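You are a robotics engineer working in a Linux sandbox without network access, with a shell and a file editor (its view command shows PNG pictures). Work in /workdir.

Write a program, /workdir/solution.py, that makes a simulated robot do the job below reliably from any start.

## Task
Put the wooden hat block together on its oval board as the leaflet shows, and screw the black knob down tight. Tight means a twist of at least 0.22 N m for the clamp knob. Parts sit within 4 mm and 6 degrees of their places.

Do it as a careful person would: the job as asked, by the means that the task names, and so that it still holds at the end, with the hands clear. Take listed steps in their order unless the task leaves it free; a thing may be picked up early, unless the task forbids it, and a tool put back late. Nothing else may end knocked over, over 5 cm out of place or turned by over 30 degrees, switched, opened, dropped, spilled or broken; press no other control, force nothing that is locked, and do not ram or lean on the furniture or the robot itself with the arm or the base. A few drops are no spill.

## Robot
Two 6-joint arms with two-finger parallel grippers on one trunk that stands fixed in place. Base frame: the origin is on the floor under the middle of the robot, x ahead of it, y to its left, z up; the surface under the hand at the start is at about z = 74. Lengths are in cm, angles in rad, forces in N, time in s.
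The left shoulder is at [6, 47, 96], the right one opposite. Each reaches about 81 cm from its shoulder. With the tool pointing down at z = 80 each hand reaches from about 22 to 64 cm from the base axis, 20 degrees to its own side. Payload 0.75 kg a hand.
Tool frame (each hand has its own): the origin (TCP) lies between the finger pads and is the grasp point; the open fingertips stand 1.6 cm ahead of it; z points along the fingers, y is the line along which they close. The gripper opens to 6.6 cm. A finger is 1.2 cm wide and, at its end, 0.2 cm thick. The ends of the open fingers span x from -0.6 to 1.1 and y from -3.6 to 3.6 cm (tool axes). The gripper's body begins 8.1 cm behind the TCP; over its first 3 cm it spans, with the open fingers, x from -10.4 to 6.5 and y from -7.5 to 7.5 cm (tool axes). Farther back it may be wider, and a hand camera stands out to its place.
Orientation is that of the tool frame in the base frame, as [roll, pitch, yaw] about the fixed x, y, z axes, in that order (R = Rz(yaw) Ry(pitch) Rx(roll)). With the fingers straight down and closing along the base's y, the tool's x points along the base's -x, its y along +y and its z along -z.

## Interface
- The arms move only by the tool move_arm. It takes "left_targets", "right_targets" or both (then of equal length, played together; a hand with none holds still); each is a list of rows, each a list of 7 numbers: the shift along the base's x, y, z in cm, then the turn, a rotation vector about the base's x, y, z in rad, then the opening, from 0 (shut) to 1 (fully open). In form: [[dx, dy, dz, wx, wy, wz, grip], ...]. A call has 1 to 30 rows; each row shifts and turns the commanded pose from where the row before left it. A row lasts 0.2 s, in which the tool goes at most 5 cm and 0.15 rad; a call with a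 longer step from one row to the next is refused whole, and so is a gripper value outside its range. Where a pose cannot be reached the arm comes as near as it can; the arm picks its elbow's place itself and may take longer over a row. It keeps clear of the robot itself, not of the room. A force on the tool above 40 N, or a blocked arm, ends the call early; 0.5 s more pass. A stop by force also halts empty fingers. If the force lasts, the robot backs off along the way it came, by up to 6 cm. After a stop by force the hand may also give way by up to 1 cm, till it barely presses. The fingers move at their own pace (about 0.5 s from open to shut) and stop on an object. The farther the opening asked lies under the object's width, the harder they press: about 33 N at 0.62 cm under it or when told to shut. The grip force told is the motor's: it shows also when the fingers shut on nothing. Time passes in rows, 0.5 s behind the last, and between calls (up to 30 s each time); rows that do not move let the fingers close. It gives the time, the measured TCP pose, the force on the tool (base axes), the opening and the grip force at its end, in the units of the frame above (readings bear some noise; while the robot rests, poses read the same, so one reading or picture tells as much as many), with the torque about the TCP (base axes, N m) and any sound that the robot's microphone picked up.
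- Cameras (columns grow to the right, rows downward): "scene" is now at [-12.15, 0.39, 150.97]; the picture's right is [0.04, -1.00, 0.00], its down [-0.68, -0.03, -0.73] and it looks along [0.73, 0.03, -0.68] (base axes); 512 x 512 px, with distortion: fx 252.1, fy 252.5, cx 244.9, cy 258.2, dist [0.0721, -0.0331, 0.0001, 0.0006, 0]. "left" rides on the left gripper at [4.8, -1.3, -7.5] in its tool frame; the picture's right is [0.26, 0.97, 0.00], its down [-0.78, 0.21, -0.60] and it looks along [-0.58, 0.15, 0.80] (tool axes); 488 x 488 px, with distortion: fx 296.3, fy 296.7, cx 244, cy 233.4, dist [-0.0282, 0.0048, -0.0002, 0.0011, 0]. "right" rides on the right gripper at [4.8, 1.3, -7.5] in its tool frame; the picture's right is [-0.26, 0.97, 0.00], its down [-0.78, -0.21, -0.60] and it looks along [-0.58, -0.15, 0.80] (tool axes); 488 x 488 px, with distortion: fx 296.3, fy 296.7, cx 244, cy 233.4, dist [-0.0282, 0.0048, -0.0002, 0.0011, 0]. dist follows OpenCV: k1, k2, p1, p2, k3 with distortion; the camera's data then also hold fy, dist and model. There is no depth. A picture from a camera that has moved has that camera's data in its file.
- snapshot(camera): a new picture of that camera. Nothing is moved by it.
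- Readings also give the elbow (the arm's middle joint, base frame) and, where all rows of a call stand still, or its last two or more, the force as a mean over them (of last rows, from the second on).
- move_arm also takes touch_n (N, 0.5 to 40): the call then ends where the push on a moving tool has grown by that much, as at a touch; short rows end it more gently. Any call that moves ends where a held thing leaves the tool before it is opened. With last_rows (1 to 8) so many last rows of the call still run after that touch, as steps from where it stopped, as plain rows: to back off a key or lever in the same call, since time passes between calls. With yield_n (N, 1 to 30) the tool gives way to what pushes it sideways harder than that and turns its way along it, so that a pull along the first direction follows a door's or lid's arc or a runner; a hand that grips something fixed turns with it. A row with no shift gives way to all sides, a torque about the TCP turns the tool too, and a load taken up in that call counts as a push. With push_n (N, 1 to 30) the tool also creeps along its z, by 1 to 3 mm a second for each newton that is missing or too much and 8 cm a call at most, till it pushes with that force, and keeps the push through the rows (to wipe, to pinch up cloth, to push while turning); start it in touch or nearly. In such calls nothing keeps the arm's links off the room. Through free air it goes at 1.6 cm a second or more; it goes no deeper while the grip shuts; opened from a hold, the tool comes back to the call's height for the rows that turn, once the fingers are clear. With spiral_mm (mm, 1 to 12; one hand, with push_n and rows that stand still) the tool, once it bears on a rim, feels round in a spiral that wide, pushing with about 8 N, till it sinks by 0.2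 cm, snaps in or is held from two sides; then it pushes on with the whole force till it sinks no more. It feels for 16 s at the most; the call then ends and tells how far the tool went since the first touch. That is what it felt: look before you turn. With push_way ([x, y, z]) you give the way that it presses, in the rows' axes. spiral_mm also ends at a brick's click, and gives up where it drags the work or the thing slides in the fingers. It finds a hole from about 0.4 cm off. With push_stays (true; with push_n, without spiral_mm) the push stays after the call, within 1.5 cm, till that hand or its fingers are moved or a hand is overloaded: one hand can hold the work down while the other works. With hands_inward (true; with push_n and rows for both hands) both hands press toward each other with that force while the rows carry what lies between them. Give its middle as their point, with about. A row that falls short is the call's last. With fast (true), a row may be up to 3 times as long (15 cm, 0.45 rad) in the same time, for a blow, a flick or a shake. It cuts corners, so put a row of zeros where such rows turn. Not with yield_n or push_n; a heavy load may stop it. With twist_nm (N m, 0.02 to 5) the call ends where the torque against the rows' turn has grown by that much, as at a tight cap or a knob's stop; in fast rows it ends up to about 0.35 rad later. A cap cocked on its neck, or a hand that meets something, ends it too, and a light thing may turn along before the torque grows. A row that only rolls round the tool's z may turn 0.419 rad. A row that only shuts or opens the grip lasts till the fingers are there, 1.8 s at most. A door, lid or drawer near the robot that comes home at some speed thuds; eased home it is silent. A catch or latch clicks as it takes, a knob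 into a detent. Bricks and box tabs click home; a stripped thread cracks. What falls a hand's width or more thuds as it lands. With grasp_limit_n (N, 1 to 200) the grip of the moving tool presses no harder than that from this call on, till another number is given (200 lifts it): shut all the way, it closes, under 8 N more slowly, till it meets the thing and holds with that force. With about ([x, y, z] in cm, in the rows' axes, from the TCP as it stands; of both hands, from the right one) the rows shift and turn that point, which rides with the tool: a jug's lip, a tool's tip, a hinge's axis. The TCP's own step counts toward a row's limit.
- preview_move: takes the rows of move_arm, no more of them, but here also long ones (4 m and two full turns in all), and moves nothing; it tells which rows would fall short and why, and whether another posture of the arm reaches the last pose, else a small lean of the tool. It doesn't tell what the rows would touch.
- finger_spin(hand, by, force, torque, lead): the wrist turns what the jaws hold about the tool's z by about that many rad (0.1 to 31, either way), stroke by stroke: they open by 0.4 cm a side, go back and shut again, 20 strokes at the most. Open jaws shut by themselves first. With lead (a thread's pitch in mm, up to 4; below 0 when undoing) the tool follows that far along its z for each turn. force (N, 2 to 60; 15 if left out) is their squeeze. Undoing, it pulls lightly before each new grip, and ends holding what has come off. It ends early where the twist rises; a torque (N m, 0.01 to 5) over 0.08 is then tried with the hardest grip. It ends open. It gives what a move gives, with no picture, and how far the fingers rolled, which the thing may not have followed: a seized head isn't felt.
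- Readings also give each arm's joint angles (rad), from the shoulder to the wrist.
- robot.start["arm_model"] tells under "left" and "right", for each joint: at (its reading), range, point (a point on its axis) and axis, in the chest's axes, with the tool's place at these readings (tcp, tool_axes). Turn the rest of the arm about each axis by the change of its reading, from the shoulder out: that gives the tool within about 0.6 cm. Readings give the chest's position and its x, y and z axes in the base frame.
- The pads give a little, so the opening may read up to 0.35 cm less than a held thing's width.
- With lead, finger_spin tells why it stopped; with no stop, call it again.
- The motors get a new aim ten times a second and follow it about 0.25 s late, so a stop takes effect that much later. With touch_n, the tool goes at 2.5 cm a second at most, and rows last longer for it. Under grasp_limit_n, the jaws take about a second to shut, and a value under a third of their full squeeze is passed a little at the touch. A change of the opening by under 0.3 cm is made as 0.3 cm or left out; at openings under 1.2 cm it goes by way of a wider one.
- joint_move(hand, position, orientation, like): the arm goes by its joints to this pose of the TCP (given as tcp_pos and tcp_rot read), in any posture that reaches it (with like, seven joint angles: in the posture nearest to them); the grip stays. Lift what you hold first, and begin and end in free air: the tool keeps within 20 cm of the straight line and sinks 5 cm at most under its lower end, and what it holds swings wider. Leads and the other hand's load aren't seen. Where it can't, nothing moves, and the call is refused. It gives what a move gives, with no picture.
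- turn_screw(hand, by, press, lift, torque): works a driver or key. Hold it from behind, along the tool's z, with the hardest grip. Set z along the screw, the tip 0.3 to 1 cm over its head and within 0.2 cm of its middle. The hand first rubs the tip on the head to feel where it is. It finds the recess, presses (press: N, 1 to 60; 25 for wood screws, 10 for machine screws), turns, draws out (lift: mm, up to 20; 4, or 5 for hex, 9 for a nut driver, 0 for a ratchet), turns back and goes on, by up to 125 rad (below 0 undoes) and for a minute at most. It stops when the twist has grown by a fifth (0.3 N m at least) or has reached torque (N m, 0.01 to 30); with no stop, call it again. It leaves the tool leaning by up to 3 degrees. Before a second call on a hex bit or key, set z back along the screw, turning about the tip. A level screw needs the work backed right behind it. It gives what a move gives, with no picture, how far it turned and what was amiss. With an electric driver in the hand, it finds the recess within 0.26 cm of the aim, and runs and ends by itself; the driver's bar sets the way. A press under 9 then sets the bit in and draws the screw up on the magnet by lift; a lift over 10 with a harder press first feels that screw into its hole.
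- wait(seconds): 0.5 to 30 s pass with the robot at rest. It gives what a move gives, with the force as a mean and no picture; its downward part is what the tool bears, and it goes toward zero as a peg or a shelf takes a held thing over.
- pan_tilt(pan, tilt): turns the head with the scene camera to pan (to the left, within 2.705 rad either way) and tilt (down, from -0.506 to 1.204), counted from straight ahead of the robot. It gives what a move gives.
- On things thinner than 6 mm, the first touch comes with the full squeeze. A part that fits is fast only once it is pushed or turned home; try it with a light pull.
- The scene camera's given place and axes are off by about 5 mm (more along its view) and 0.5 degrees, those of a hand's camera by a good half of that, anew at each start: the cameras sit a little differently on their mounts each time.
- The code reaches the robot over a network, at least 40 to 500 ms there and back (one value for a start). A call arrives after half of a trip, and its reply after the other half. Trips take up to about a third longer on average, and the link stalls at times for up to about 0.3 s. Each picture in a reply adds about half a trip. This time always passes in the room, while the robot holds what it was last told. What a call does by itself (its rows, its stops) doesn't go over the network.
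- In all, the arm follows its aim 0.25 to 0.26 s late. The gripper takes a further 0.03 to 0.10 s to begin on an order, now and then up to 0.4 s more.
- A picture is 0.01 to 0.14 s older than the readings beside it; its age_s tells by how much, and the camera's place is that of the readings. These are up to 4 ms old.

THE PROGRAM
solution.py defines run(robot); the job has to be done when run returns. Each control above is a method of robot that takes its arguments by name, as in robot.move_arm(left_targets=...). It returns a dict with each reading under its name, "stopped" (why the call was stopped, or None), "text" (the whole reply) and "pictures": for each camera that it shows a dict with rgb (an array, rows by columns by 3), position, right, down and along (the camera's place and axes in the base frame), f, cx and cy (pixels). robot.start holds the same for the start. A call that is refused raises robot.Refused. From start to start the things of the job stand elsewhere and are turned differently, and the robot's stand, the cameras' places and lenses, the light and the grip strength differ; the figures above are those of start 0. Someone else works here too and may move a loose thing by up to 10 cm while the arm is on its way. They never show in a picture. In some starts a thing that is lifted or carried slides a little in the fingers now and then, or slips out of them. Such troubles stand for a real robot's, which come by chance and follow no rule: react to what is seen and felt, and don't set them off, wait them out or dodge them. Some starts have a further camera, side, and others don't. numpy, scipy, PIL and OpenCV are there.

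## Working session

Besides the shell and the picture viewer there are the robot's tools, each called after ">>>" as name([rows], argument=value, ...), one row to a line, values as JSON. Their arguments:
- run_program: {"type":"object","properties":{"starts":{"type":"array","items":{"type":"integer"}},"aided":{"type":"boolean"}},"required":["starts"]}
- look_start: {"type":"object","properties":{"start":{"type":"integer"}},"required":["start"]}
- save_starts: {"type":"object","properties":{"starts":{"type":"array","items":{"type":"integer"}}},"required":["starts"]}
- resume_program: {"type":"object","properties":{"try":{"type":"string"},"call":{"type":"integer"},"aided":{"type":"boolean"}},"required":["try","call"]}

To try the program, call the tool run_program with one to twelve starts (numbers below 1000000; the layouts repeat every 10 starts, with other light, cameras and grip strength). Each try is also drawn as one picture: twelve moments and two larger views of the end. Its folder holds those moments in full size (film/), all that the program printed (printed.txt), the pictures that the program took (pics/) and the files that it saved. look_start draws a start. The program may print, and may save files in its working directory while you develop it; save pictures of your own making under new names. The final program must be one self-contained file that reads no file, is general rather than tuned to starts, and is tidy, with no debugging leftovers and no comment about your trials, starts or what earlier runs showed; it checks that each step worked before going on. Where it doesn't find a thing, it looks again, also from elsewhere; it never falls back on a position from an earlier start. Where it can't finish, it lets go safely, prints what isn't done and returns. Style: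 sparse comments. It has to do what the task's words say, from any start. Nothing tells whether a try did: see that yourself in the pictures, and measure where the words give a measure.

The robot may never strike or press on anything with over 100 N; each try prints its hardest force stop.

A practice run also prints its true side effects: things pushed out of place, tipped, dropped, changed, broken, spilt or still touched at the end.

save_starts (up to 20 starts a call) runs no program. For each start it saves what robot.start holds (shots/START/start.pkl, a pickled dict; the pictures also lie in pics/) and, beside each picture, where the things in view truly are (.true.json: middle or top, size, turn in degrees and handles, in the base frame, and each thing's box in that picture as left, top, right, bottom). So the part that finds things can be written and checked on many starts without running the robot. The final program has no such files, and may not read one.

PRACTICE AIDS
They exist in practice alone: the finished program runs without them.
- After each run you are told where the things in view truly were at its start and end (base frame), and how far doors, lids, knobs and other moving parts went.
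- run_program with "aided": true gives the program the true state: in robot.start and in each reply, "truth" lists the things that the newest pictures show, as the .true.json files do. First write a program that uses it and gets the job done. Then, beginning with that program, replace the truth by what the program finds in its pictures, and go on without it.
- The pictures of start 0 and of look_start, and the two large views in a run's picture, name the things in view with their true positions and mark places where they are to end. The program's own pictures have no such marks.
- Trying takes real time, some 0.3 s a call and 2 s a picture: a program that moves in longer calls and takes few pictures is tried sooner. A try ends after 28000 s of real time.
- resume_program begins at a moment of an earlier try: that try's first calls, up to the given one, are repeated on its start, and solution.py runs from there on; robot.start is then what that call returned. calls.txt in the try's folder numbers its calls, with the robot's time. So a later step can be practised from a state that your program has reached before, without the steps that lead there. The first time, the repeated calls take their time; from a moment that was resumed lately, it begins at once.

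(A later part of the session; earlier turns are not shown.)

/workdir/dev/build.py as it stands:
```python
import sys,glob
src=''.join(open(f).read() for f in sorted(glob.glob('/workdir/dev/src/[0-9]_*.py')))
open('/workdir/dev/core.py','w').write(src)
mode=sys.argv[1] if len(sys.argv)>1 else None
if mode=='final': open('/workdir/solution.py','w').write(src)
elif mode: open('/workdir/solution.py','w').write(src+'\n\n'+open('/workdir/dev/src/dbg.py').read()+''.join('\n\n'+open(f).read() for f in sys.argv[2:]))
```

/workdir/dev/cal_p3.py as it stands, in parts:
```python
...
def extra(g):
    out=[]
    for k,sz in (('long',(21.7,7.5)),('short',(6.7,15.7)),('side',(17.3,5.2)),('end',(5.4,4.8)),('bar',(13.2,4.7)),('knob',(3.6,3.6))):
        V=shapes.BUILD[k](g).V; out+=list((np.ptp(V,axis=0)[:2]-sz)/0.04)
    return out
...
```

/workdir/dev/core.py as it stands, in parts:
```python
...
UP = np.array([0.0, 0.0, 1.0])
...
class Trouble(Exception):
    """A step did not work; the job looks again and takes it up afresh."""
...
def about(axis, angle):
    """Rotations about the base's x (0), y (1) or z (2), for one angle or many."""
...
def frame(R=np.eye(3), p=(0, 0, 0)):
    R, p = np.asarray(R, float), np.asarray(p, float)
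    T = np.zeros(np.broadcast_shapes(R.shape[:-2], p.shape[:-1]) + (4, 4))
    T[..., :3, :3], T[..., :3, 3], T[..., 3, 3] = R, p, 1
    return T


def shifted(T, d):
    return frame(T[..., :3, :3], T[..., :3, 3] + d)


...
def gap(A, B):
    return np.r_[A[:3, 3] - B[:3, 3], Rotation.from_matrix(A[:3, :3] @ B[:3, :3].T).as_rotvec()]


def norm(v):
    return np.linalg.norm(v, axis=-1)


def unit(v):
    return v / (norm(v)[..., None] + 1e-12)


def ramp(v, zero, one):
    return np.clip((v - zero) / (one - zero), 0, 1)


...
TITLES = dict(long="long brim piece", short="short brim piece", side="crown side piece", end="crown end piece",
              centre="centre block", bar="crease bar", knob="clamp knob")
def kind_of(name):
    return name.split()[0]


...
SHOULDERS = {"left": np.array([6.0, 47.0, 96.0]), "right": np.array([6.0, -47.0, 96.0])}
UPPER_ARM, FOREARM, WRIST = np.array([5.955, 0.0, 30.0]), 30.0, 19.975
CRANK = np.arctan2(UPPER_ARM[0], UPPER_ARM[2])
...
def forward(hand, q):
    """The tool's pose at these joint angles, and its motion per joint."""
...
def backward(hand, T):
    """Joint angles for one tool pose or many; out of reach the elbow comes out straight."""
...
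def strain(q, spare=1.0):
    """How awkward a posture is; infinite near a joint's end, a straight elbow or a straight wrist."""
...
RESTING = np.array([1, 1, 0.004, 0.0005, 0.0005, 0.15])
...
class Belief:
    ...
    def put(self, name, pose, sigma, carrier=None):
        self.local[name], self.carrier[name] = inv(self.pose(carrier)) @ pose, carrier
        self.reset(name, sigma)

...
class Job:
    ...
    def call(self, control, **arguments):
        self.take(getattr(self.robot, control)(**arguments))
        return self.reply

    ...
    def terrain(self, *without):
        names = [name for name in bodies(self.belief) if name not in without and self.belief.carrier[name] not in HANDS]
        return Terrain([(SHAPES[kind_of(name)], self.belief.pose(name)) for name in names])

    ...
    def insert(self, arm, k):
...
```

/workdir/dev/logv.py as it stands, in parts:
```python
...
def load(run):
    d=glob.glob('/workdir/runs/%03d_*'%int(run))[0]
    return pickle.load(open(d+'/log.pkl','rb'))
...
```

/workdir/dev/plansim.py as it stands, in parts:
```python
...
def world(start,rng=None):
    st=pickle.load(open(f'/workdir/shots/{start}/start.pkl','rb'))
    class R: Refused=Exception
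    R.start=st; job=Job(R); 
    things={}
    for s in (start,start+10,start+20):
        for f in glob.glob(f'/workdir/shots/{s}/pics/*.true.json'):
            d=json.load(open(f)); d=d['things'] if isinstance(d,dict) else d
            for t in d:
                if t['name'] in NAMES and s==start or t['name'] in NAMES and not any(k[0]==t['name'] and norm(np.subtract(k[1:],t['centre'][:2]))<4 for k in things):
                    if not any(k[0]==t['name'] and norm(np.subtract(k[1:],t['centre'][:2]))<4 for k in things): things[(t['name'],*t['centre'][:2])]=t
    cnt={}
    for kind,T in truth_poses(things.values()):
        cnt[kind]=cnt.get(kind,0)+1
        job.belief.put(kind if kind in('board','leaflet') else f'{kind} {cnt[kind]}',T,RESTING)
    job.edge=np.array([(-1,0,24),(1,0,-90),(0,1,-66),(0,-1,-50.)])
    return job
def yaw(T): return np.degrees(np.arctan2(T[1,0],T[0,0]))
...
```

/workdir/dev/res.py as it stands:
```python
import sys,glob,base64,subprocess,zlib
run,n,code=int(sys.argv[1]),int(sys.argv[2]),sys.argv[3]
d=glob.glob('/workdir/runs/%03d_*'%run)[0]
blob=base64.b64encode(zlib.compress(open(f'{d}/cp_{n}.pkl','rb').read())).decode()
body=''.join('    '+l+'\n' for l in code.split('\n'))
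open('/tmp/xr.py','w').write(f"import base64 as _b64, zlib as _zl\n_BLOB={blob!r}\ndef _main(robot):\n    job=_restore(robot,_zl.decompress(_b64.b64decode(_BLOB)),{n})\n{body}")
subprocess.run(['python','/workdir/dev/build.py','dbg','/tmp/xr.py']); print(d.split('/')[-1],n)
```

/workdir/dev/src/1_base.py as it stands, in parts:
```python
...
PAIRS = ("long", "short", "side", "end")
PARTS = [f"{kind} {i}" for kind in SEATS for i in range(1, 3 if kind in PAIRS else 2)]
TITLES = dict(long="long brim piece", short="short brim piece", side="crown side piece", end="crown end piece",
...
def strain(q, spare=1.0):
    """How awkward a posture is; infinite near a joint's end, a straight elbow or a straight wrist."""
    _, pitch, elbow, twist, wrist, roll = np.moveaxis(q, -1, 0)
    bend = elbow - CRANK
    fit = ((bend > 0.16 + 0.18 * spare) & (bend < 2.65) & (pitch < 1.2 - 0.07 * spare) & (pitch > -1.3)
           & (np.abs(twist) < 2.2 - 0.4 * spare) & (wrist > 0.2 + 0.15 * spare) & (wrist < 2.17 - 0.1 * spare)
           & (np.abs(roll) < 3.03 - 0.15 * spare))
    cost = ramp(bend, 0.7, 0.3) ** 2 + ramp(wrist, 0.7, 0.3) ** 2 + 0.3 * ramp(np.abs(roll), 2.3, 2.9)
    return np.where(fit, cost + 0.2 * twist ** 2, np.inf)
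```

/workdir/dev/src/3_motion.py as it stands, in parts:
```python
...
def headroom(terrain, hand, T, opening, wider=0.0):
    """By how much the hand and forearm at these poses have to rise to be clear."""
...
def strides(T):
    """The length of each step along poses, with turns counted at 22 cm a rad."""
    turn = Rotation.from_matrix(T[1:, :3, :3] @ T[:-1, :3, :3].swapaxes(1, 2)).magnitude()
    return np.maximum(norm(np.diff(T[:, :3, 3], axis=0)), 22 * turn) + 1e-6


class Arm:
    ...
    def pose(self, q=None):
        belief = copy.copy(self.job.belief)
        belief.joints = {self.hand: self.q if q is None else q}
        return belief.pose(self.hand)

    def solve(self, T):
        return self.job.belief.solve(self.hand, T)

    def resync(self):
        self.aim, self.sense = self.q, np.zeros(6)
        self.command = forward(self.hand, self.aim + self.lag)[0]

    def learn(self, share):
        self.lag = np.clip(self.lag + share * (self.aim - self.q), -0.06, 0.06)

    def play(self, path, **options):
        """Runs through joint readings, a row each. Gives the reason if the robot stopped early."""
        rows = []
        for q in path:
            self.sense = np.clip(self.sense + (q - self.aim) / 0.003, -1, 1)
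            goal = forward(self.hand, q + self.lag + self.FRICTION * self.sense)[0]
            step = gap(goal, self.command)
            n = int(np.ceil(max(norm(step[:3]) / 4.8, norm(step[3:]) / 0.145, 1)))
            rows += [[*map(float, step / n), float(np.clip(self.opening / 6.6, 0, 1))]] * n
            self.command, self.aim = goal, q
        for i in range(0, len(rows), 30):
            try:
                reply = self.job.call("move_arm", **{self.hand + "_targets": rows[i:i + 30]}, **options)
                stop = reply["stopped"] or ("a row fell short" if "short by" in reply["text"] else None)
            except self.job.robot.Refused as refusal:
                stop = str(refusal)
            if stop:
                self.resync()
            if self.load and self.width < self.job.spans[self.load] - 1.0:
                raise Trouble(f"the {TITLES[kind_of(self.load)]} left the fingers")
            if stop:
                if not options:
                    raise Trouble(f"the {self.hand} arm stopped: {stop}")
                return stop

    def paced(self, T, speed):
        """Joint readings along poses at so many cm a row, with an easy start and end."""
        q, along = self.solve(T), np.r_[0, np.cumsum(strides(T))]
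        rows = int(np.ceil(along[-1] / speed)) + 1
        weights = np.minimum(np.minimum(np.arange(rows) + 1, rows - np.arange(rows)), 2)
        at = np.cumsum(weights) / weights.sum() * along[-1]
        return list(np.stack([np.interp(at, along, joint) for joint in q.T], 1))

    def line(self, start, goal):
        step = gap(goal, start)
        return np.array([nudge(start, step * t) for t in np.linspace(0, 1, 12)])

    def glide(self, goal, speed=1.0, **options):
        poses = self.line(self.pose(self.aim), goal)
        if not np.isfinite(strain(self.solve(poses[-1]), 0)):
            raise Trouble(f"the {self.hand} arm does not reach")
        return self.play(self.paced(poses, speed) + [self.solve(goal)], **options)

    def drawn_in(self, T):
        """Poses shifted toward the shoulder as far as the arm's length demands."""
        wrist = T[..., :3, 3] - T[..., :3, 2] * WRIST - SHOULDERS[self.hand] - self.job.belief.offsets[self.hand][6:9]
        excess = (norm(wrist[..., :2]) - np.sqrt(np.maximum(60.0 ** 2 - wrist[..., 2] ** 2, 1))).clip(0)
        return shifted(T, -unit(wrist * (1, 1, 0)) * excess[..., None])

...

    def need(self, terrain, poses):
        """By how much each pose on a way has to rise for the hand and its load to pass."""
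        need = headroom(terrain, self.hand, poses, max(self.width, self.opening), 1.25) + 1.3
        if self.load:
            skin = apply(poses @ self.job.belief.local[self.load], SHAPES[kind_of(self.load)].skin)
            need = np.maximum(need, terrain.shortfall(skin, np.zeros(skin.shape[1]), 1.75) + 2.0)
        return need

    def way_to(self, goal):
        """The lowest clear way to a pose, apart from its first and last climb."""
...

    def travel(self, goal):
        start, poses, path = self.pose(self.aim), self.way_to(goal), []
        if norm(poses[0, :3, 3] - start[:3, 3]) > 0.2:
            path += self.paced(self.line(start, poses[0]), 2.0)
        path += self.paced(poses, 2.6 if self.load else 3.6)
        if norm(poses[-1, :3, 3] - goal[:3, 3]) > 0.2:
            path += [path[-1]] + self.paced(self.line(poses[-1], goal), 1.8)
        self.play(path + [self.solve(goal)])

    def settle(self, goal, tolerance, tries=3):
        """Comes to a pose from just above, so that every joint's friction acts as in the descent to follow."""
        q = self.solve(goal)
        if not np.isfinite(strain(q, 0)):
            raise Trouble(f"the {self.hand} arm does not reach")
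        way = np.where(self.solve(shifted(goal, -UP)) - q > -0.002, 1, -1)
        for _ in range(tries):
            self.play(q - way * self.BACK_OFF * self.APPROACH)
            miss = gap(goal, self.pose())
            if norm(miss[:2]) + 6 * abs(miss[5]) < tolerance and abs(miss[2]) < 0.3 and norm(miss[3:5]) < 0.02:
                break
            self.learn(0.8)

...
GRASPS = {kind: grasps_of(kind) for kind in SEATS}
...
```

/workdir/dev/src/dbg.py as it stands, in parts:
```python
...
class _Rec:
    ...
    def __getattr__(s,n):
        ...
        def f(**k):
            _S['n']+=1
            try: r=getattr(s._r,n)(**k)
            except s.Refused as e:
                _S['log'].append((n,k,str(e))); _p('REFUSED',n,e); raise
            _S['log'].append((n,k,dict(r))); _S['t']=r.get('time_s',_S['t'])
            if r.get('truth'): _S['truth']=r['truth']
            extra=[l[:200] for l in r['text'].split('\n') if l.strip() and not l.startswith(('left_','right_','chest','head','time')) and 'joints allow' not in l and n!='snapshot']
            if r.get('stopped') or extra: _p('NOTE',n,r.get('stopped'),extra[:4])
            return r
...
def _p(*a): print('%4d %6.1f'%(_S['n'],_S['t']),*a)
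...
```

>>> resume_program(try="013_start1", call=184, aided=true)

```text
start 1: the program ran to its end; ended at 414 s after 16 calls; force stops 1, the hardest at 40 N; side effects: hb side1 is still touched; picture: runs/015_start1/film.png
truly, at the start (base frame, cm): block board middle [45.5, 0.0, 80.8], turned -90.0 degrees; long brim piece middle [31.7, 31.0, 75.1], turned -87.0 degrees; long brim piece middle [31.3, -34.4, 75.1], turned -94.0 degrees; short brim piece middle [42.6, 27.8, 75.1], turned -170.0 degrees; short brim piece middle [43.4, -26.9, 75.1], turned -155.0 degrees; crown side piece middle [60.8, 36.3, 78.6], turned -85.0 degrees; crown side piece middle [73.2, -27.6, 78.6], turned 7.0 degrees; crown end piece middle [64.4, 10.4, 78.2], turned -104.0 degrees; crown end piece middle [57.5, -21.4, 78.2], turned -68.0 degrees; centre block middle [58.1, -32.6, 78.2], turned 152.0 degrees; dark crease bar middle [56.6, 21.3, 75.0], turned 2.0 degrees; clamp knob middle [50.8, 35.7, 75.0], turned -86.0 degrees
truly, at the end (base frame, cm): block board middle [45.5, 0.0, 80.8], turned -90.0 degrees; long brim piece middle [36.8, 0.0, 76.9], turned -90.0 degrees; long brim piece middle [54.3, 0.1, 76.9], turned 90.0 degrees; short brim piece middle [45.4, 10.7, 76.9], turned 90.0 degrees; short brim piece middle [45.4, -10.7, 76.9], turned -90.0 degrees; crown side piece middle [60.8, 36.3, 78.6], turned -85.0 degrees; crown side piece middle [66.9, -29.8, 98.6], turned 6.0 degrees; crown end piece middle [64.4, 10.4, 78.2], turned -104.0 degrees; crown end piece middle [57.5, -21.4, 78.2], turned -68.0 degrees; centre block middle [58.1, -32.6, 78.2], turned 152.0 degrees; dark crease bar middle [56.6, 21.3, 75.0], turned 2.0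 degrees; clamp knob middle [50.8, 35.7, 75.0], turned -86.0 degrees; leaflet middle [79.4, 0.0, 87.3], turned -89.0 degrees
bend 0.44 -> 0.44 in 2 rows: now 0.43 z 87.0 F [5.3, 0.9, -4.9] [0.05, -0.13, 0.05] [-0. 26. -7.  2. -1. -2.] 
bend 0.44 -> 0.44 in 2 rows: now 0.44 z 87.3 F [16.2, 6.3, -5.2] [-0.03, -0.1, 0.02] [ 1. 37.  0.  0. -7. -0.] 
bend 0.44 -> 0.44 in 2 rows: now 0.45 z 88.5 F [16.5, 5.4, -4.0] [0.04, -0.07, 0.0] [  1.  32.  14.  -2. -19.  -0.] 
bend 0.44 -> 0.44 in 2 rows: now 0.43 z 89.3 F [3.3, 1.0, -6.6] [0.03, -0.11, 0.01] [ 1. 49. -7. -2.  6.  5.] 
bend 0.44 -> 0.44 in 2 rows: now 0.42 z 91.1 F [18.8, 6.4, -3.5] [-0.07, 0.13, -0.04] [  0.  43. -12.   0.   2.  -3.] 
bend 0.44 -> 0.44 in 2 rows: now 0.43 z 92.2 F [12.6, 4.7, -4.5] [0.0, -0.12, 0.03] [ 1. 44. -8.  0. -4. -1.] 
bend 0.44 -> 0.44 in 2 rows: now 0.43 z 93.5 F [10.0, 3.3, -4.6] [0.05, -0.09, 0.1] [ 1. 44. -7. -3. -3.  5.] 
bend 0.44 -> 0.44 in 2 rows: now 0.43 z 94.6 F [7.4, 3.2, -6.2] [0.02, -0.12, 0.01] [ 1. 45. -6. -2. -3.  2.] 
bend 0.44 -> 0.44 in 2 rows: now 0.43 z 96.3 F [18.2, 6.2, -1.5] [0.02, -0.15, 0.01] [ 1. 39. -7. -2. -9. -1.] 
bend 0.44 -> 0.44 in 2 rows: now 0.43 z 97.4 F [10.6, 3.5, -3.7] [0.11, -0.07, 0.09] [ 1. 42. -8. -2. -1.  1.] 
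bend 0.44 -> 0.44 in 2 rows: now 0.43 z 98.1 F [3.1, 0.6, -6.5] [0.08, -0.11, 0.01] [ 2. 45. -1. -4. -2.  3.] 
bend 0.44 -> 0.44 in 2 rows: now 0.41 z 99.7 F [8.5, 3.6, -4.7] [-0.02, -0.04, 0.0] [  2.  52. -23.  -2.   8.  -1.] 
bend 0.44 -> 0.44 in 2 rows: now 0.40 z 100.7 F [2.5, 0.8, -5.4] [0.04, -0.13, -0.01] [  1.  62. -38.   1.  15.  -7.] 
bend 0.44 -> 0.44 in 2 rows: now 0.39 z 102.1 F [3.9, 0.9, -6.2] [-0.02, -0.11, 0.02] [  1.  64. -49.   2.  25.  -6.] 
   2    0.0 END real 17 cpu 1
```

```bash
cd /workdir; python - <<'EOF'
p='/workdir/dev/src/3_motion.py'; s=open(p).read()
a=s.index("    def resync("); b=s.index("    def line(")
s=s[:a]+'''    def learn(self, share):
        self.lag = np.clip(self.lag + share * (self.aim - self.q), -0.06, 0.06)

    def play(self, path, **options):
        """Runs through joint readings, a row each. Gives the reason if the robot stopped early."""
        rows = []
        for q in path:
            self.sense = np.clip(self.sense + (q - self.aim) / 0.003, -1, 1)
            goal = forward(self.hand, q + self.lag + self.FRICTION * self.sense)[0]
            step = gap(goal, self.command)
            n = int(np.ceil(max(norm(step[:3]) / 4.8, norm(step[3:]) / 0.145, 1)))
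            rows += [[*map(float, step / n), float(np.clip(self.opening / 6.6, 0, 1))]] * n
            self.command, self.aim = goal, q
        for i in range(0, len(rows), 30):
            reply = self.job.call("move_arm", **{self.hand + "_targets": rows[i:i + 30]}, **options)
            stop = reply["stopped"] or ("a row fell short" if "short by" in reply["text"] else None)
            if stop:
                self.resync()
            if self.load and self.width < self.job.spans[self.load] - 1.0:
                raise Trouble(f"the {TITLES[kind_of(self.load)]} left the fingers")
            if stop:
                return stop

    def resync(self):
        """After a stop the robot's command is its measured pose."""
        self.aim, self.sense, self.command = self.q, np.zeros(6), forward(self.hand, self.q)[0]

    def paced(self, T, speed):
        """Joint readings along poses at so many cm a row, easing in and out, and slower at full stretch."""
        q = self.solve(T)
        along = np.r_[0, np.cumsum(strides(T) * (1 + speed * ramp(q[1:, 2] - CRANK, 0.6, 0.4)))]
        rows = int(np.ceil(along[-1] / speed)) + 1
        weights = np.minimum(np.minimum(np.arange(rows) + 1, rows - np.arange(rows)), 2)
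        at = np.cumsum(weights) / weights.sum() * along[-1]
        return list(np.stack([np.interp(at, along, joint) for joint in q.T], 1))

'''+s[b:]
a=s.index("    def drawn_in("); b=s.index("    def need(")
s=s[:a]+'''    def wrist(self, T):
        return T[..., :3, 3] - T[..., :3, 2] * WRIST - SHOULDERS[self.hand] - self.job.belief.offsets[self.hand][6:9]

    def drawn_in(self, T, reach=57.8):
        """Poses shifted toward the shoulder till the wrist is within this reach."""
        wrist = self.wrist(T)
        excess = (norm(wrist[..., :2]) - np.sqrt(np.maximum(reach ** 2 - wrist[..., 2] ** 2, 1))).clip(0)
        return shifted(T, -unit(wrist * (1, 1, 0)) * excess[..., None])

    def rise(self, height, speed=1.5):
        """Goes up by this much, and makes up for the weight of a load."""
        self.aim = self.q
        goal = self.drawn_in(shifted(self.pose(), height * UP), max(59.3, norm(self.wrist(self.pose()))))
        for n in range(4):
            if not self.glide(goal, speed):
                if goal[2, 3] - self.pose()[2, 3] < 0.7:
                    break
                self.learn(0.8)

'''+s[b:]
s=s.replace("        for n in range(4):\n            if not self.glide","        for _ in range(4):\n            if not self.glide")
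a=s.index("    def travel("); b=s.index("    def settle(")
s=s[:a]+'''    def travel(self, goal):
        for pace in (1, 0.5, 0.3):
            start, poses, path = self.pose(self.aim), self.way_to(goal), []
            if norm(poses[0, :3, 3] - start[:3, 3]) > 0.2:
                path += self.paced(self.line(start, poses[0]), 2.0 * pace)
            path += self.paced(poses, (2.6 if self.load else 3.6) * pace)
            if norm(poses[-1, :3, 3] - goal[:3, 3]) > 0.2:
                path += [path[-1]] + self.paced(self.line(poses[-1], goal), 1.8 * pace)
            if not self.play(path + [self.solve(goal)]):
                return
        raise Trouble(f"the {self.hand} arm is held up on its way")

'''+s[b:]
s=s.replace("            self.play(q - way * self.BACK_OFF * self.APPROACH)\n","            if self.play(q - way * self.BACK_OFF * self.APPROACH):\n                continue\n")
open(p,'w').write(s)
EOF
python dev/build.py; cat > /tmp/t2.py <<'EOF'
import sys; sys.path.insert(0,'/workdir/dev')
from plansim import *
job=world(5); name='end 2'; G,w,own,sq=GRASPS['end']; hand='left'
print([(n,job.belief.pose(n)[:2,3].round(1).tolist(),round(yaw(job.belief.pose(n)))) for n in ('end 1','end 2','leaflet','board')])
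T=job.belief.pose(name)@G; q=job.belief.solve(hand,T); terrain=job.terrain(name)
k=np.nonzero(q[:,2]-CRANK>.2)[0]
for i in k[np.argsort(-q[k,2])][:14]: print(q[i].round(2),'lean %.0f'%np.degrees(np.arccos(-G[i,2,2])),'own %.1f'%own[i],'strain',strain(q[i]).round(1),'room',headroom(terrain,hand,T[i][None],min(6.6,w[i]+1.6)).round(1))
EOF
python /tmp/t2.py
```

```text
Traceback (most recent call last):
  File "/tmp/t2.py", line 4, in <module>
    print([(n,job.belief.pose(n)[:2,3].round(1).tolist(),round(yaw(job.belief.pose(n)))) for n in ('end 1','end 2','leaflet','board')])
              ~~~~~~~~~~~~~~~^^^
  File "/workdir/dev/core.py", line 391, in pose
    return self.track(name)[0]
           ~~~~~~~~~~^^^^^^
  File "/workdir/dev/core.py", line 378, in track
    i = self.slot[name]
        ~~~~~~~~~^^^^^^
KeyError: 'leaflet'
```

```bash
cd /workdir; python - <<'EOF'
p='dev/plansim.py'; s=open(p).read()
s=s.replace("    job.edge=","""    by=job.belief.pose('board')[1,3]
    job.belief.put('leaflet',shifted(job.belief.pose('leaflet'),(1.2,0,0)) if 'leaflet' in job.belief.local else frame(about(2,-np.pi/2),(81,by,74)),RESTING)
    job.belief.put('hat',frame(p=(81,by+43,74)),RESTING)
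    job.edge=""")
open(p,'w').write(s)
EOF
python /tmp/t2.py | cut -c1-200; python -c "
import cv2; im=cv2.imread('/workdir/shots/5/pics/000_scene.png'); cv2.imwrite('/tmp/v.png',cv2.resize(im[130:380,80:420],None,fx=3,fy=3,interpolation=cv2.INTER_CUBIC))"
```

```text
[('end 1', [66.0, 33.8], -110), ('end 2', [69.2, 6.1], 29), ('leaflet', [81.0, 6.3], -90), ('board', [49.6, 6.3], -88)]
[-0.51  1.09  1.03 -2.04  0.23 -1.  ] lean 65 own 7.4 strain inf room [2.6]
[-0.51  1.09  1.01 -1.95  0.22  2.06] lean 65 own 7.3 strain inf room [0.3]
[-0.51  1.09  0.98 -1.36  0.2  -1.67] lean 60 own 7.4 strain inf room [1.4]
[-0.51  1.09  0.95 -1.24  0.2   1.35] lean 60 own 7.3 strain inf room [-0.6]
[-0.45  1.14  0.94 -1.64  0.4  -1.3 ] lean 65 own 5.0 strain inf room [2.6]
[-0.46  1.13  0.92 -1.59  0.39  1.78] lean 65 own 4.9 strain inf room [-0.1]
[-0.52  1.1   0.9  -0.75  0.26 -2.28] lean 55 own 7.4 strain inf room [0.2]
[-0.46  1.13  0.89 -1.27  0.39 -1.66] lean 60 own 5.0 strain inf room [1.4]
[-0.52  1.1   0.86 -0.68  0.29  0.78] lean 55 own 7.3 strain inf room [-1.5]
[-0.46  1.13  0.86 -1.21  0.4   1.41] lean 60 own 4.9 strain inf room [-0.6]
[-0.53  1.18  0.84 -1.61  0.19 -1.44] lean 65 own 7.3 strain inf room [4.2]
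[-0.53  1.18  0.82 -1.48  0.18  1.57] lean 65 own 7.4 strain inf room [-0.6]
[-0.47  1.14  0.81 -0.92  0.44 -2.01] lean 55 own 5.0 strain inf room [0.2]
[-0.52  1.12  0.8  -0.44  0.4  -2.59] lean 50 own 7.4 strain 0.8 room [-1.1]
```

View /tmp/v.png

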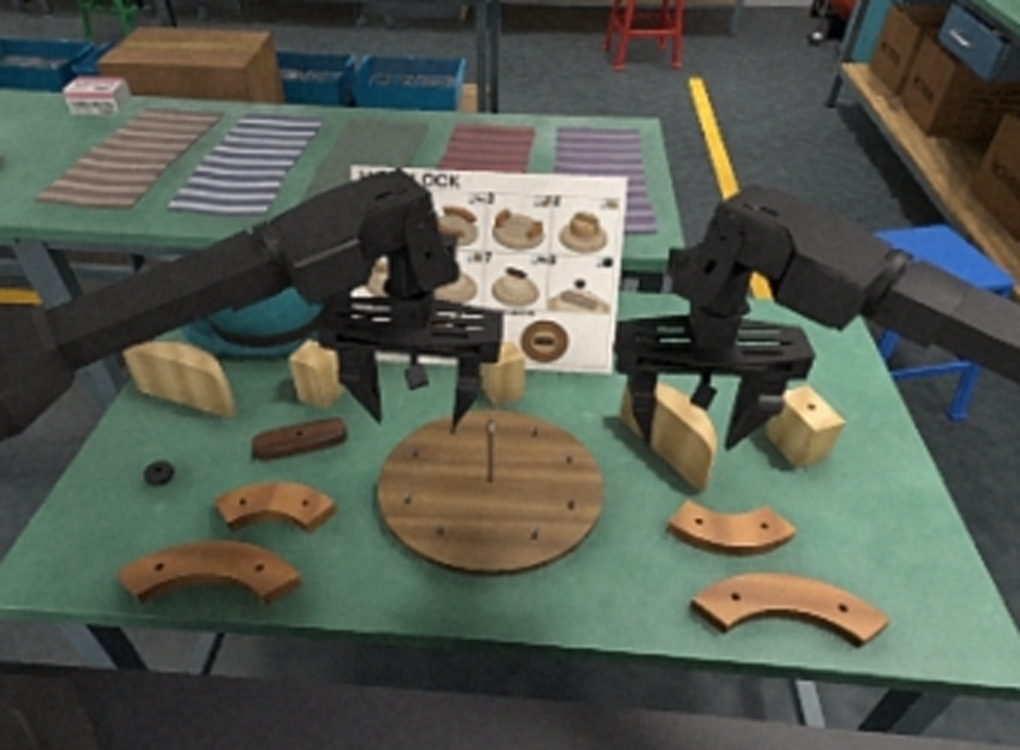

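```bash
cd /workdir; sed -i 's/(pitch < 1.2 - 0.07 \* spare)/(pitch < 1.2 - 0.04 * spare)/' dev/src/1_base.py
python dev/res.py 12 169 "for kind in ('side','side','end','end','end'): job.step(kind)
_checkpoint(job)"
```

```text
012_start1 169
```

>>> resume_program(try="012_start1", call=169, aided=true)

```text
start 1: the program ran to its end; ended at 402 s after 17 calls; force stops 3, the hardest at 40 N; side effects: hb side1 is still touched; picture: runs/016_start1/film.png
truly, at the start (base frame, cm): block board middle [45.5, 0.0, 80.8], turned -90.0 degrees; long brim piece middle [31.7, 31.0, 75.1], turned -87.0 degrees; long brim piece middle [31.3, -34.4, 75.1], turned -94.0 degrees; short brim piece middle [42.6, 27.8, 75.1], turned -170.0 degrees; short brim piece middle [43.4, -26.9, 75.1], turned -155.0 degrees; crown side piece middle [60.8, 36.3, 78.6], turned -85.0 degrees; crown side piece middle [73.2, -27.6, 78.6], turned 7.0 degrees; crown end piece middle [64.4, 10.4, 78.2], turned -104.0 degrees; crown end piece middle [57.5, -21.4, 78.2], turned -68.0 degrees; centre block middle [58.1, -32.6, 78.2], turned 152.0 degrees; dark crease bar middle [56.6, 21.3, 75.0], turned 2.0 degrees; clamp knob middle [50.8, 35.7, 75.0], turned -86.0 degrees
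truly, at the end (base frame, cm): block board middle [45.5, 0.0, 80.8], turned -90.0 degrees; long brim piece middle [36.8, 0.0, 76.9], turned -90.0 degrees; long brim piece middle [54.3, 0.1, 76.9], turned 90.0 degrees; short brim piece middle [45.4, 10.7, 76.9], turned 90.0 degrees; short brim piece middle [45.4, -10.7, 76.9], turned -90.0 degrees; crown side piece middle [60.8, 36.3, 78.6], turned -85.0 degrees; crown side piece middle [70.6, -28.6, 80.1], turned 6.0 degrees; crown end piece middle [64.4, 10.4, 78.2], turned -104.0 degrees; crown end piece middle [57.5, -21.4, 78.2], turned -68.0 degrees; centre block middle [58.1, -32.6, 78.2], turned 152.0 degrees; dark crease bar middle [56.6, 21.3, 75.0], turned 2.0 degrees; clamp knob middle [50.8, 35.7, 75.0], turned -86.0 degrees; leaflet middle [79.4, 0.0, 87.3], turned -89.0 degrees
[-1.   0.1  6.1] lean -30 
 175  379.2   settle 1 (-0.19 0.09 -1.06 | 0.2 0.8 0.0) lag [  4. -11. -16.  -3.   9.   9.]
 176  379.2   observe right side2:1.00/129 
 178  386.9   settle 2 (0.15 -0.01 0.04 | 0.1 -0.3 0.1) lag [  4. -26.  -2.  -9.  -2.  11.]
 179  390.2   glide (-0.18 0.10 -0.07 | -0.1 0.2 0.4) F [-13.2, -4.6, 1.0]
 180  391.8   grip 0.00 -> 4.99 21.0
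 181  393.8   glide (-0.48 0.06 -1.39 | -0.5 1.5 0.4) F [2.8, 0.0, -7.5]
 182  395.3   glide (-0.04 -0.03 -0.10 | 0.0 0.2 -0.0) F [11.7, 3.7, -7.6]
 182  395.3   rise (-0.04 -0.03 -0.10 | 0.0 0.2 -0.0) lag [  2. -38.  -7. -11.  -6.  16.]
 183  395.3   observe right side2:0.99/155 
 183  395.3   held side 2 w 4.99 in hand (-0.12 -0.32 0.02 | 2.1 -0.5 -0.5) slack (-0.01 -0.01 -0.00 | 0.0 0.0 -0.0) miss 
 184  397.7 NOTE move_arm stopped in row 5 (right hand): the force on the tool passed its limit at 40 N (the readings are from after the stop); the commanded pose is now the measured one ['stops so far: 1, the hardest at 40 N', 'stopped in row 5 (right hand): the force on the tool passed its limit at 40 N (the readings are from after the stop); the commanded pose is now the measured one']
 185  399.6 NOTE move_arm stopped in row 5 (right hand): the force on the tool passed its limit at 40 N (the readings are from after the stop); the commanded pose is now the measured one ['stops so far: 2, the hardest at 40 N', 'stopped in row 5 (right hand): the force on the tool passed its limit at 40 N (the readings are from after the stop); the commanded pose is now the measured one']
 186  401.9 NOTE move_arm stopped in row 7 (right hand): the force on the tool passed its limit at 40 N (the readings are from after the stop); the commanded pose is now the measured one ['stops so far: 3, the hardest at 40 N', 'stopped in row 7 (right hand): the force on the tool passed its limit at 40 N (the readings are from after the stop); the commanded pose is now the measured one']
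Traceback (most recent call last):
  File "solution.py", line 1526, in run
    try: _main(_Rec(robot))
  File "solution.py", line 1537, in _main
    for kind in ('side','side','end','end','end'): job.step(kind)
  File "solution.py", line 1425, in step
    self.insert(arm, k)
  File "solution.py", line 1401, in insert
    arm.travel(tool(entry + 2.0, home))
  File "solution.py", line 915, in travel
    raise Trouble(f"the {self.hand} arm is held up on its way")
<run_path>.Trouble: the right arm is held up on its way

 186  401.9 END real 33 cpu 4
```

```bash
cd /workdir; cat > /tmp/x2.py <<'EOF'
def _main(robot):
  for hand in ('right','left'):
    rd=lambda r: backward(hand,frame(Rotation.from_euler('xyz',r[hand+'_tcp_rot']).as_matrix(),r[hand+'_tcp_pos']))
    S=dict(q=rd(robot.start)); S['cmd']=forward(hand,S['q'])[0]
    def go(q1,n,say=True,**o):
        rows=[]; q0=S['q']
        for q in np.linspace(q0,q1,n+1)[1:]:
            g=forward(hand,q)[0]; rows.append([*map(float,gap(g,S['cmd'])),0. if hand=='right' else 1.]); S['cmd']=g
        S['q']=q1; r=robot._r.move_arm(**{hand+'_targets':rows},**o)
        if say or r['stopped']: print(hand[0],'dq',(q1-q0)[[1,2]].round(2),'n',n,o or '','bend %.2f z %.1f'%(rd(r)[2]-CRANK,r[hand+'_tcp_pos'][2]),'F',r[hand+'_force'],(r['stopped'] or '')[:18])
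        if r['stopped']: S['q']=rd(r); S['cmd']=forward(hand,S['q'])[0]
        return r['stopped']
    if hand=='right':
        for k in range(9): go(S['q']+(0,-.022,0,0,.022,0),2,False)
        q0=S['q'].copy()
    else:
        q0=q0*(-1,1,1,-1,1,-1)+(.3,0,0,0,0,0); go(q0,30)
    at=lambda b:q0+np.array([0,-.5,1,0,-.5,0])*(b+CRANK-q0[2])+(0,-.05,0,0,.05,0)
    up=np.array([0,-1,0,0,1,0.])
    for b in (.8,.6,.45):
        for d,n in ((.2,10),(.2,25),(.08,4)):
            go(at(b),10,False); go(at(b)+up*d,n)
EOF
python dev/build.py dbg /tmp/x2.py
```

```text
(no output)
```

>>> resume_program(try="013_start1", call=184, aided=true)

```text
start 1: the program ran to its end; ended at 527 s after 46 calls; force stops 1, the hardest at 40 N; side effects: hb side1 is still touched; picture: runs/017_start1/film.png
truly, at the start (base frame, cm): block board middle [45.5, 0.0, 80.8], turned -90.0 degrees; long brim piece middle [31.7, 31.0, 75.1], turned -87.0 degrees; long brim piece middle [31.3, -34.4, 75.1], turned -94.0 degrees; short brim piece middle [42.6, 27.8, 75.1], turned -170.0 degrees; short brim piece middle [43.4, -26.9, 75.1], turned -155.0 degrees; crown side piece middle [60.8, 36.3, 78.6], turned -85.0 degrees; crown side piece middle [73.2, -27.6, 78.6], turned 7.0 degrees; crown end piece middle [64.4, 10.4, 78.2], turned -104.0 degrees; crown end piece middle [57.5, -21.4, 78.2], turned -68.0 degrees; centre block middle [58.1, -32.6, 78.2], turned 152.0 degrees; dark crease bar middle [56.6, 21.3, 75.0], turned 2.0 degrees; clamp knob middle [50.8, 35.7, 75.0], turned -86.0 degrees
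truly, at the end (base frame, cm): block board middle [45.5, 0.0, 80.8], turned -90.0 degrees; long brim piece middle [36.8, 0.0, 76.9], turned -90.0 degrees; long brim piece middle [54.3, 0.1, 76.9], turned 90.0 degrees; short brim piece middle [45.4, 10.7, 76.9], turned 90.0 degrees; short brim piece middle [45.4, -10.7, 76.9], turned -90.0 degrees; crown side piece middle [60.8, 36.3, 78.6], turned -85.0 degrees; crown side piece middle [66.3, -30.1, 101.0], turned 6.0 degrees; crown end piece middle [64.4, 10.4, 78.2], turned -104.0 degrees; crown end piece middle [57.5, -21.4, 78.2], turned -68.0 degrees; centre block middle [58.1, -32.6, 78.2], turned 152.0 degrees; dark crease bar middle [56.6, 21.3, 75.0], turned 2.0 degrees; clamp knob middle [50.8, 35.7, 75.0], turned -86.0 degrees; felt hat middle [79.7, 43.0, 79.6], turned 0.0 degrees; leaflet middle [79.4, 0.0, 87.3], turned -89.0 degrees
r dq [-0.2  0. ] n 10  bend 0.78 z 108.3 F [5.8, 1.6, -3.7] 
r dq [-0.2  0. ] n 25  bend 0.77 z 108.3 F [7.6, 2.5, -1.3] 
r dq [-0.08  0.  ] n 4  bend 0.79 z 102.0 F [2.1, 0.5, -5.5] 
r dq [-0.2  0. ] n 10  bend 0.54 z 109.0 F [2.6, 0.8, -4.9] 
r dq [-0.2  0. ] n 25  bend 0.56 z 109.0 F [3.2, 0.5, -6.1] 
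r dq [-0.08  0.  ] n 4  bend 0.57 z 103.0 F [10.1, 3.3, -2.8] 
r dq [-0.2  0. ] n 10  bend 0.40 z 109.5 F [5.3, 2.1, -4.8] 
r dq [-0.2  0. ] n 25  bend 0.38 z 109.7 F [2.4, 0.8, -6.1] 
r dq [-0.08  0.  ] n 4  bend 0.39 z 103.5 F [8.6, 2.7, -3.9] 
l dq [ 1.24 -1.28] n 30  bend 0.43 z 97.9 F [-12.6, 1.5, -1.6] 
l dq [-0.2  0. ] n 10  bend 0.80 z 107.8 F [6.5, -0.7, 0.6] 
l dq [-0.2  0. ] n 25  bend 0.80 z 108.0 F [10.7, -0.2, 3.5] 
l dq [-0.08  0.  ] n 4  bend 0.81 z 101.9 F [7.3, -0.8, -1.7] 
l dq [-0.2  0. ] n 10  bend 0.61 z 109.0 F [10.4, -0.1, 2.2] 
l dq [-0.2  0. ] n 25  bend 0.60 z 108.7 F [4.3, -0.1, -2.0] 
l dq [-0.08  0.  ] n 4  bend 0.60 z 102.6 F [2.9, 0.0, -4.2] 
l dq [-0.2  0. ] n 10  bend 0.47 z 109.5 F [13.2, 0.2, 4.2] 
l dq [-0.2  0. ] n 25  bend 0.42 z 109.3 F [1.4, -0.6, -3.0] 
l dq [-0.08  0.  ] n 4  bend 0.43 z 103.3 F [13.7, -0.6, 3.0] 
   0    0.0 END real 102 cpu 1
```

```bash
cd /workdir; python - <<'EOF'
s=open('/tmp/x2.py').read()
s=s.replace("for hand in ('right','left'):","for hand in ('right',):")
s=s.replace("        for k in range(9): go(S['q']+(0,-.022,0,0,.022,0),2,False)\n","        go(S['q']+(-.25,0,0,0,0,0),12)\n")
s=s.replace("+(0,-.05,0,0,.05,0)","+(0,-.0,0,0,.0,0)")
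s=s.replace("((.2,10),(.2,25),(.08,4))","((.2,10),(.2,25),(.12,6),(.08,4))")
s=s.replace("r[hand+'_force'],","r[hand+'_force'],(1000*(rd(r)-q1)).round(),")
open('/tmp/x2.py','w').write(s)
EOF
python dev/build.py dbg /tmp/x2.py
```

```text
(no output)
```

>>> resume_program(try="013_start1", call=184, aided=true)

```text
start 1: the program ran to its end; ended at 469 s after 25 calls; force stops 3, the hardest at 40 N; side effects: hb side1 is still touched; picture: runs/018_start1/film.png
truly, at the start (base frame, cm): block board middle [45.5, 0.0, 80.8], turned -90.0 degrees; long brim piece middle [31.7, 31.0, 75.1], turned -87.0 degrees; long brim piece middle [31.3, -34.4, 75.1], turned -94.0 degrees; short brim piece middle [42.6, 27.8, 75.1], turned -170.0 degrees; short brim piece middle [43.4, -26.9, 75.1], turned -155.0 degrees; crown side piece middle [60.8, 36.3, 78.6], turned -85.0 degrees; crown side piece middle [73.2, -27.6, 78.6], turned 7.0 degrees; crown end piece middle [64.4, 10.4, 78.2], turned -104.0 degrees; crown end piece middle [57.5, -21.4, 78.2], turned -68.0 degrees; centre block middle [58.1, -32.6, 78.2], turned 152.0 degrees; dark crease bar middle [56.6, 21.3, 75.0], turned 2.0 degrees; clamp knob middle [50.8, 35.7, 75.0], turned -86.0 degrees
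truly, at the end (base frame, cm): block board middle [45.5, 0.0, 80.8], turned -90.0 degrees; long brim piece middle [36.8, 0.0, 76.9], turned -90.0 degrees; long brim piece middle [54.3, 0.1, 76.9], turned 90.0 degrees; short brim piece middle [45.4, 10.7, 76.9], turned 90.0 degrees; short brim piece middle [45.4, -10.7, 76.9], turned -90.0 degrees; crown side piece middle [60.8, 36.3, 78.6], turned -85.0 degrees; crown side piece middle [73.5, -44.7, 86.0], turned -6.0 degrees; crown end piece middle [64.4, 10.4, 78.2], turned -104.0 degrees; crown end piece middle [57.5, -21.4, 78.2], turned -68.0 degrees; centre block middle [58.1, -32.6, 78.2], turned 152.0 degrees; dark crease bar middle [56.6, 21.3, 75.0], turned 2.0 degrees; clamp knob middle [50.8, 35.7, 75.0], turned -86.0 degrees
r dq [0. 0.] n 12  bend 0.43 z 86.8 F [0.9, -1.1, -2.2] [ 1.  8. -4. -5.  3.  5.] 
r dq [-0.2  0. ] n 10  bend 0.80 z 82.2 F [5.0, 0.1, -1.1] [   1.  268.   -0.    1. -170.    4.] stopped in row 4 (
r dq [-0.2  0. ] n 25  bend 0.78 z 95.3 F [3.7, 0.7, -7.5] [  2.  47. -18.  -1.  10.   1.] 
r dq [-0.12  0.  ] n 6  bend 0.79 z 91.1 F [5.8, 0.9, -4.5] [  3.  43. -13.   2.   2.  -1.] 
r dq [-0.08  0.  ] n 4  bend 0.81 z 88.8 F [3.2, -0.2, -7.2] [ 2. 32. 10.  4. -4. -1.] 
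r dq [-0.2  0. ] n 10  bend 0.57 z 95.7 F [2.9, 0.4, -6.6] [  2.  56. -28.  -1.  17.  -5.] 
r dq [-0.2  0. ] n 25  bend 0.57 z 95.8 F [6.8, 0.5, -6.2] [  2.  53. -26.   0.  12.   1.] 
r dq [-0.12  0.  ] n 6  bend 0.59 z 91.2 F [7.0, 0.3, -6.2] [  2.  49. -14.   3.   1.  -3.] 
r dq [-0.08  0.  ] n 4  bend 0.59 z 89.5 F [16.0, 1.4, -4.2] [  2.  40. -13.   1.  -4.   0.] 
r dq [-0.2  0. ] n 10  bend 0.42 z 95.9 F [7.2, 1.0, -5.8] [  3.  61. -35.  -3.  12.   1.] 
r dq [-0.2  0. ] n 25  bend 0.40 z 95.9 F [4.0, 0.4, -7.0] [  3.  68. -50.  -2.  25.  -1.] 
r dq [-0.12  0.  ] n 6  bend 0.42 z 86.5 F [-9.3, -0.8, -2.2] [  4. 132. -32.   1.  16.   2.] stopped in row 6 (
r dq [-0.08  0.  ] n 4  bend 0.47 z 89.5 F [15.3, 1.8, -4.7] [  4.  23.  25.  -2. -25.   4.] 
   0    0.0 END real 61 cpu 1
```

```bash
cd /workdir; python - <<'EOF'
p='/workdir/dev/src/3_motion.py'; s=open(p).read()
a=s.index("    def play("); b=s.index("    def resync(")
s=s[:a]+'''    def play(self, path, halting=False, **options):
        """Runs through joint readings, a row each. Gives the reason if the robot stopped early."""
        calls, effort = [[]], 0
        for q in path:
            # Hoisting a load far out reads as a large force, unless it is done in short calls.
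            hoisting = self.load and q[1] > 0.7 and q[1] - self.aim[1] < -0.004 and kind_of(self.load) in HEAVY
            self.sense = np.clip(self.sense + (q - self.aim) / 0.003, -1, 1)
            goal = forward(self.hand, q + self.lag + self.FRICTION * self.sense)[0]
            step = gap(goal, self.command)
            n = int(np.ceil(max(norm(step[:3]) / 4.8, norm(step[3:]) / 0.145, 1)))
            for _ in range(n):
                effort += 1 if halting or hoisting else 0
                if len(calls[-1]) == 30 or effort > 2:
                    calls, effort = calls + [[]], min(effort, 1)
                calls[-1].append([*map(float, step / n), float(np.clip(self.opening / 6.6, 0, 1))])
            self.command, self.aim = goal, q
        for rows in calls:
            reply = self.job.call("move_arm", **{self.hand + "_targets": rows}, **options)
            stop = reply["stopped"] or ("a row fell short" if "short by" in reply["text"] else None)
            if stop:
                self.resync()
            if self.load and self.width < self.job.spans[self.load] - 1.0:
                raise Trouble(f"the {TITLES[kind_of(self.load)]} left the fingers")
            if stop:
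                return stop

'''+s[b:]
s=s.replace("        for pace in (1, 0.5, 0.3):\n","        for pace in (1, 0.7, 0.5, 0.4):\n").replace("if not self.play(path + [self.solve(goal)]):","if not self.play(path + [self.solve(goal)], halting=pace < 1):")
open(p,'w').write(s)
p='/workdir/dev/src/1_base.py'; s=open(p).read()
s=s.replace('''PARTS = [''','''HEAVY = ("side", "end", "centre")
PARTS = [''')
open(p,'w').write(s)
p='/workdir/dev/src/dbg.py'; s=open(p).read()
s=s.replace("if r.get('stopped') or extra: _p('NOTE',n,r.get('stopped'),extra[:4])","extra=[l for l in extra if not l.startswith(('stops so far','stopped in'))]\n            if r.get('stopped') or extra: _p('NOTE',n,(r.get('stopped') or '')[:100],extra[:4])")
open(p,'w').write(s)
EOF
python dev/res.py 12 169 "for kind in ('side','side','end','end','end'): job.step(kind)
_checkpoint(job)"
```

```text
012_start1 169
```

>>> resume_program(try="012_start1", call=169, aided=true)

```text
start 1: the program ran to its end; ended at 650 s after 137 calls; force stops 0; side effects: hb end0 is still touched; picture: runs/019_start1/film.png
truly, at the start (base frame, cm): block board middle [45.5, 0.0, 80.8], turned -90.0 degrees; long brim piece middle [31.7, 31.0, 75.1], turned -87.0 degrees; long brim piece middle [31.3, -34.4, 75.1], turned -94.0 degrees; short brim piece middle [42.6, 27.8, 75.1], turned -170.0 degrees; short brim piece middle [43.4, -26.9, 75.1], turned -155.0 degrees; crown side piece middle [60.8, 36.3, 78.6], turned -85.0 degrees; crown side piece middle [73.2, -27.6, 78.6], turned 7.0 degrees; crown end piece middle [64.4, 10.4, 78.2], turned -104.0 degrees; crown end piece middle [57.5, -21.4, 78.2], turned -68.0 degrees; centre block middle [58.1, -32.6, 78.2], turned 152.0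 degrees; dark crease bar middle [56.6, 21.3, 75.0], turned 2.0 degrees; clamp knob middle [50.8, 35.7, 75.0], turned -86.0 degrees
truly, at the end (base frame, cm): block board middle [45.5, 0.0, 80.8], turned -90.0 degrees; long brim piece middle [36.7, 0.0, 76.9], turned -90.0 degrees; long brim piece middle [54.3, 0.1, 76.9], turned 90.0 degrees; short brim piece middle [45.4, 10.7, 76.9], turned 90.0 degrees; short brim piece middle [45.4, -10.7, 76.9], turned -90.0 degrees; crown side piece middle [40.3, -0.1, 80.4], turned -88.0 degrees; crown side piece middle [50.7, -0.1, 80.4], turned 89.0 degrees; crown end piece middle [45.9, 6.6, 90.1], turned 91.0 degrees; crown end piece middle [57.5, -21.4, 78.2], turned -68.0 degrees; centre block middle [58.1, -32.6, 78.2], turned 152.0 degrees; dark crease bar middle [56.6, 21.3, 75.0], turned 2.0 degrees; clamp knob middle [50.8, 35.7, 75.0], turned -86.0 degrees; leaflet middle [79.4, 0.0, 87.3], turned -89.0 degrees
:1.00/37 
 282  601.7   held end 2 w 5.10 in hand (0.60 -0.09 -0.20 | 0.8 6.3 -0.6) slack (0.09 -0.12 -0.03 | 0.2 0.2 0.0) miss (-0.33 0.64 9.96 | 6.5 0.7 0.8)
 285  613.9   settle 3 (-0.14 0.03 -0.04 | 0.1 -0.4 0.1) lag [  1. -13. -14.  -0.   5.  -1.]
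 286  613.9   observe left  end2:0.98/193 board:0.91/37 short1:0.91/34 short2:0.86/5 side2:0.97/37 side1:0.91/33 
 286  613.9   held end 2 w 5.10 in hand (0.00 -0.01 -0.01 | 0.0 -0.0 0.0) slack (0.09 -0.06 -0.04 | 0.2 0.3 0.0) miss (-0.09 0.09 9.85 | -0.2 -0.2 0.1)
 287  616.9   glide (-0.14 -0.22 0.86 | -0.5 -0.5 -0.0) F [-0.9, -0.8, 10.9]
 288  618.7   glide (0.01 0.09 0.75 | -0.2 -0.1 -0.2) F [-0.6, 0.3, -1.3]
 289  622.2   settle 1 (0.03 0.03 -0.04 | 0.0 0.1 -0.2) lag [  1. -13. -14.  -0.   5.  -1.]
 290  622.2   observe left  end2:0.61/195 board:0.92/36 short1:0.93/32 short2:0.89/6 side2:0.99/36 side1:0.95/30 
 290  622.2   held end 2 w 5.13 in hand (0.14 -0.08 -0.15 | 0.5 1.1 0.5) slack (0.07 -0.06 -0.08 | 0.3 0.4 0.0) miss (-0.19 0.17 9.90 | 1.5 0.3 -0.7)
 292  629.8   settle 2 (0.03 0.04 0.15 | 0.0 0.0 -0.3) lag [ -1. -12. -11.   2.   5.  -2.]
 293  629.8   observe left  board:0.93/34 short1:0.91/27 side2:0.99/35 side1:1.00/27 AMISS {'end 2'}
 293  629.8   observe left  end2:0.96/180 board:0.92/34 short1:0.96/33 side2:0.99/38 side1:1.00/42 
 293  629.8   held end 2 w 5.13 in hand (-0.85 0.15 0.08 | -1.2 -8.2 -1.1) slack (0.09 -0.09 -0.13 | 0.4 0.5 0.0) miss (0.04 -0.91 10.03 | -8.0 -1.4 0.7)
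 305  649.7   settle 12 (-0.09 0.09 0.16 | -0.3 -0.1 -0.1) lag [ -1. -38.  22.   5. -16.  -3.]
 306  649.7   observe left  board:0.88/38 short1:0.86/32 short2:1.00/13 side2:0.79/29 side1:0.68/43 AMISS {'end 2'}
 306  649.7   observe left  end2:0.95/180 board:0.89/39 short1:0.88/31 short2:1.00/13 side2:0.76/32 side1:0.69/67 
 306  649.7   held end 2 w 5.10 in hand (-2.06 -0.02 -0.45 | 0.3 -20.4 -0.6) slack (0.06 -0.09 -0.07 | 0.4 0.4 0.0) miss (-0.15 -1.97 10.42 | -20.2 0.8 0.5)
Traceback (most recent call last):
  File "solution.py", line 1534, in run
    try: _main(_Rec(robot))
  File "solution.py", line 1545, in _main
    for kind in ('side','side','end','end','end'): job.step(kind)
  File "solution.py", line 1432, in step
    self.insert(arm, k)
  File "solution.py", line 1413, in insert
    arm.glide(tool(entry - 1.2, offset), 0.35)
  File "solution.py", line 854, in glide
    raise Trouble(f"the {self.hand} arm does not reach")
<run_path>.Trouble: the left arm does not reach

 306  649.7 END real 259 cpu 24
```

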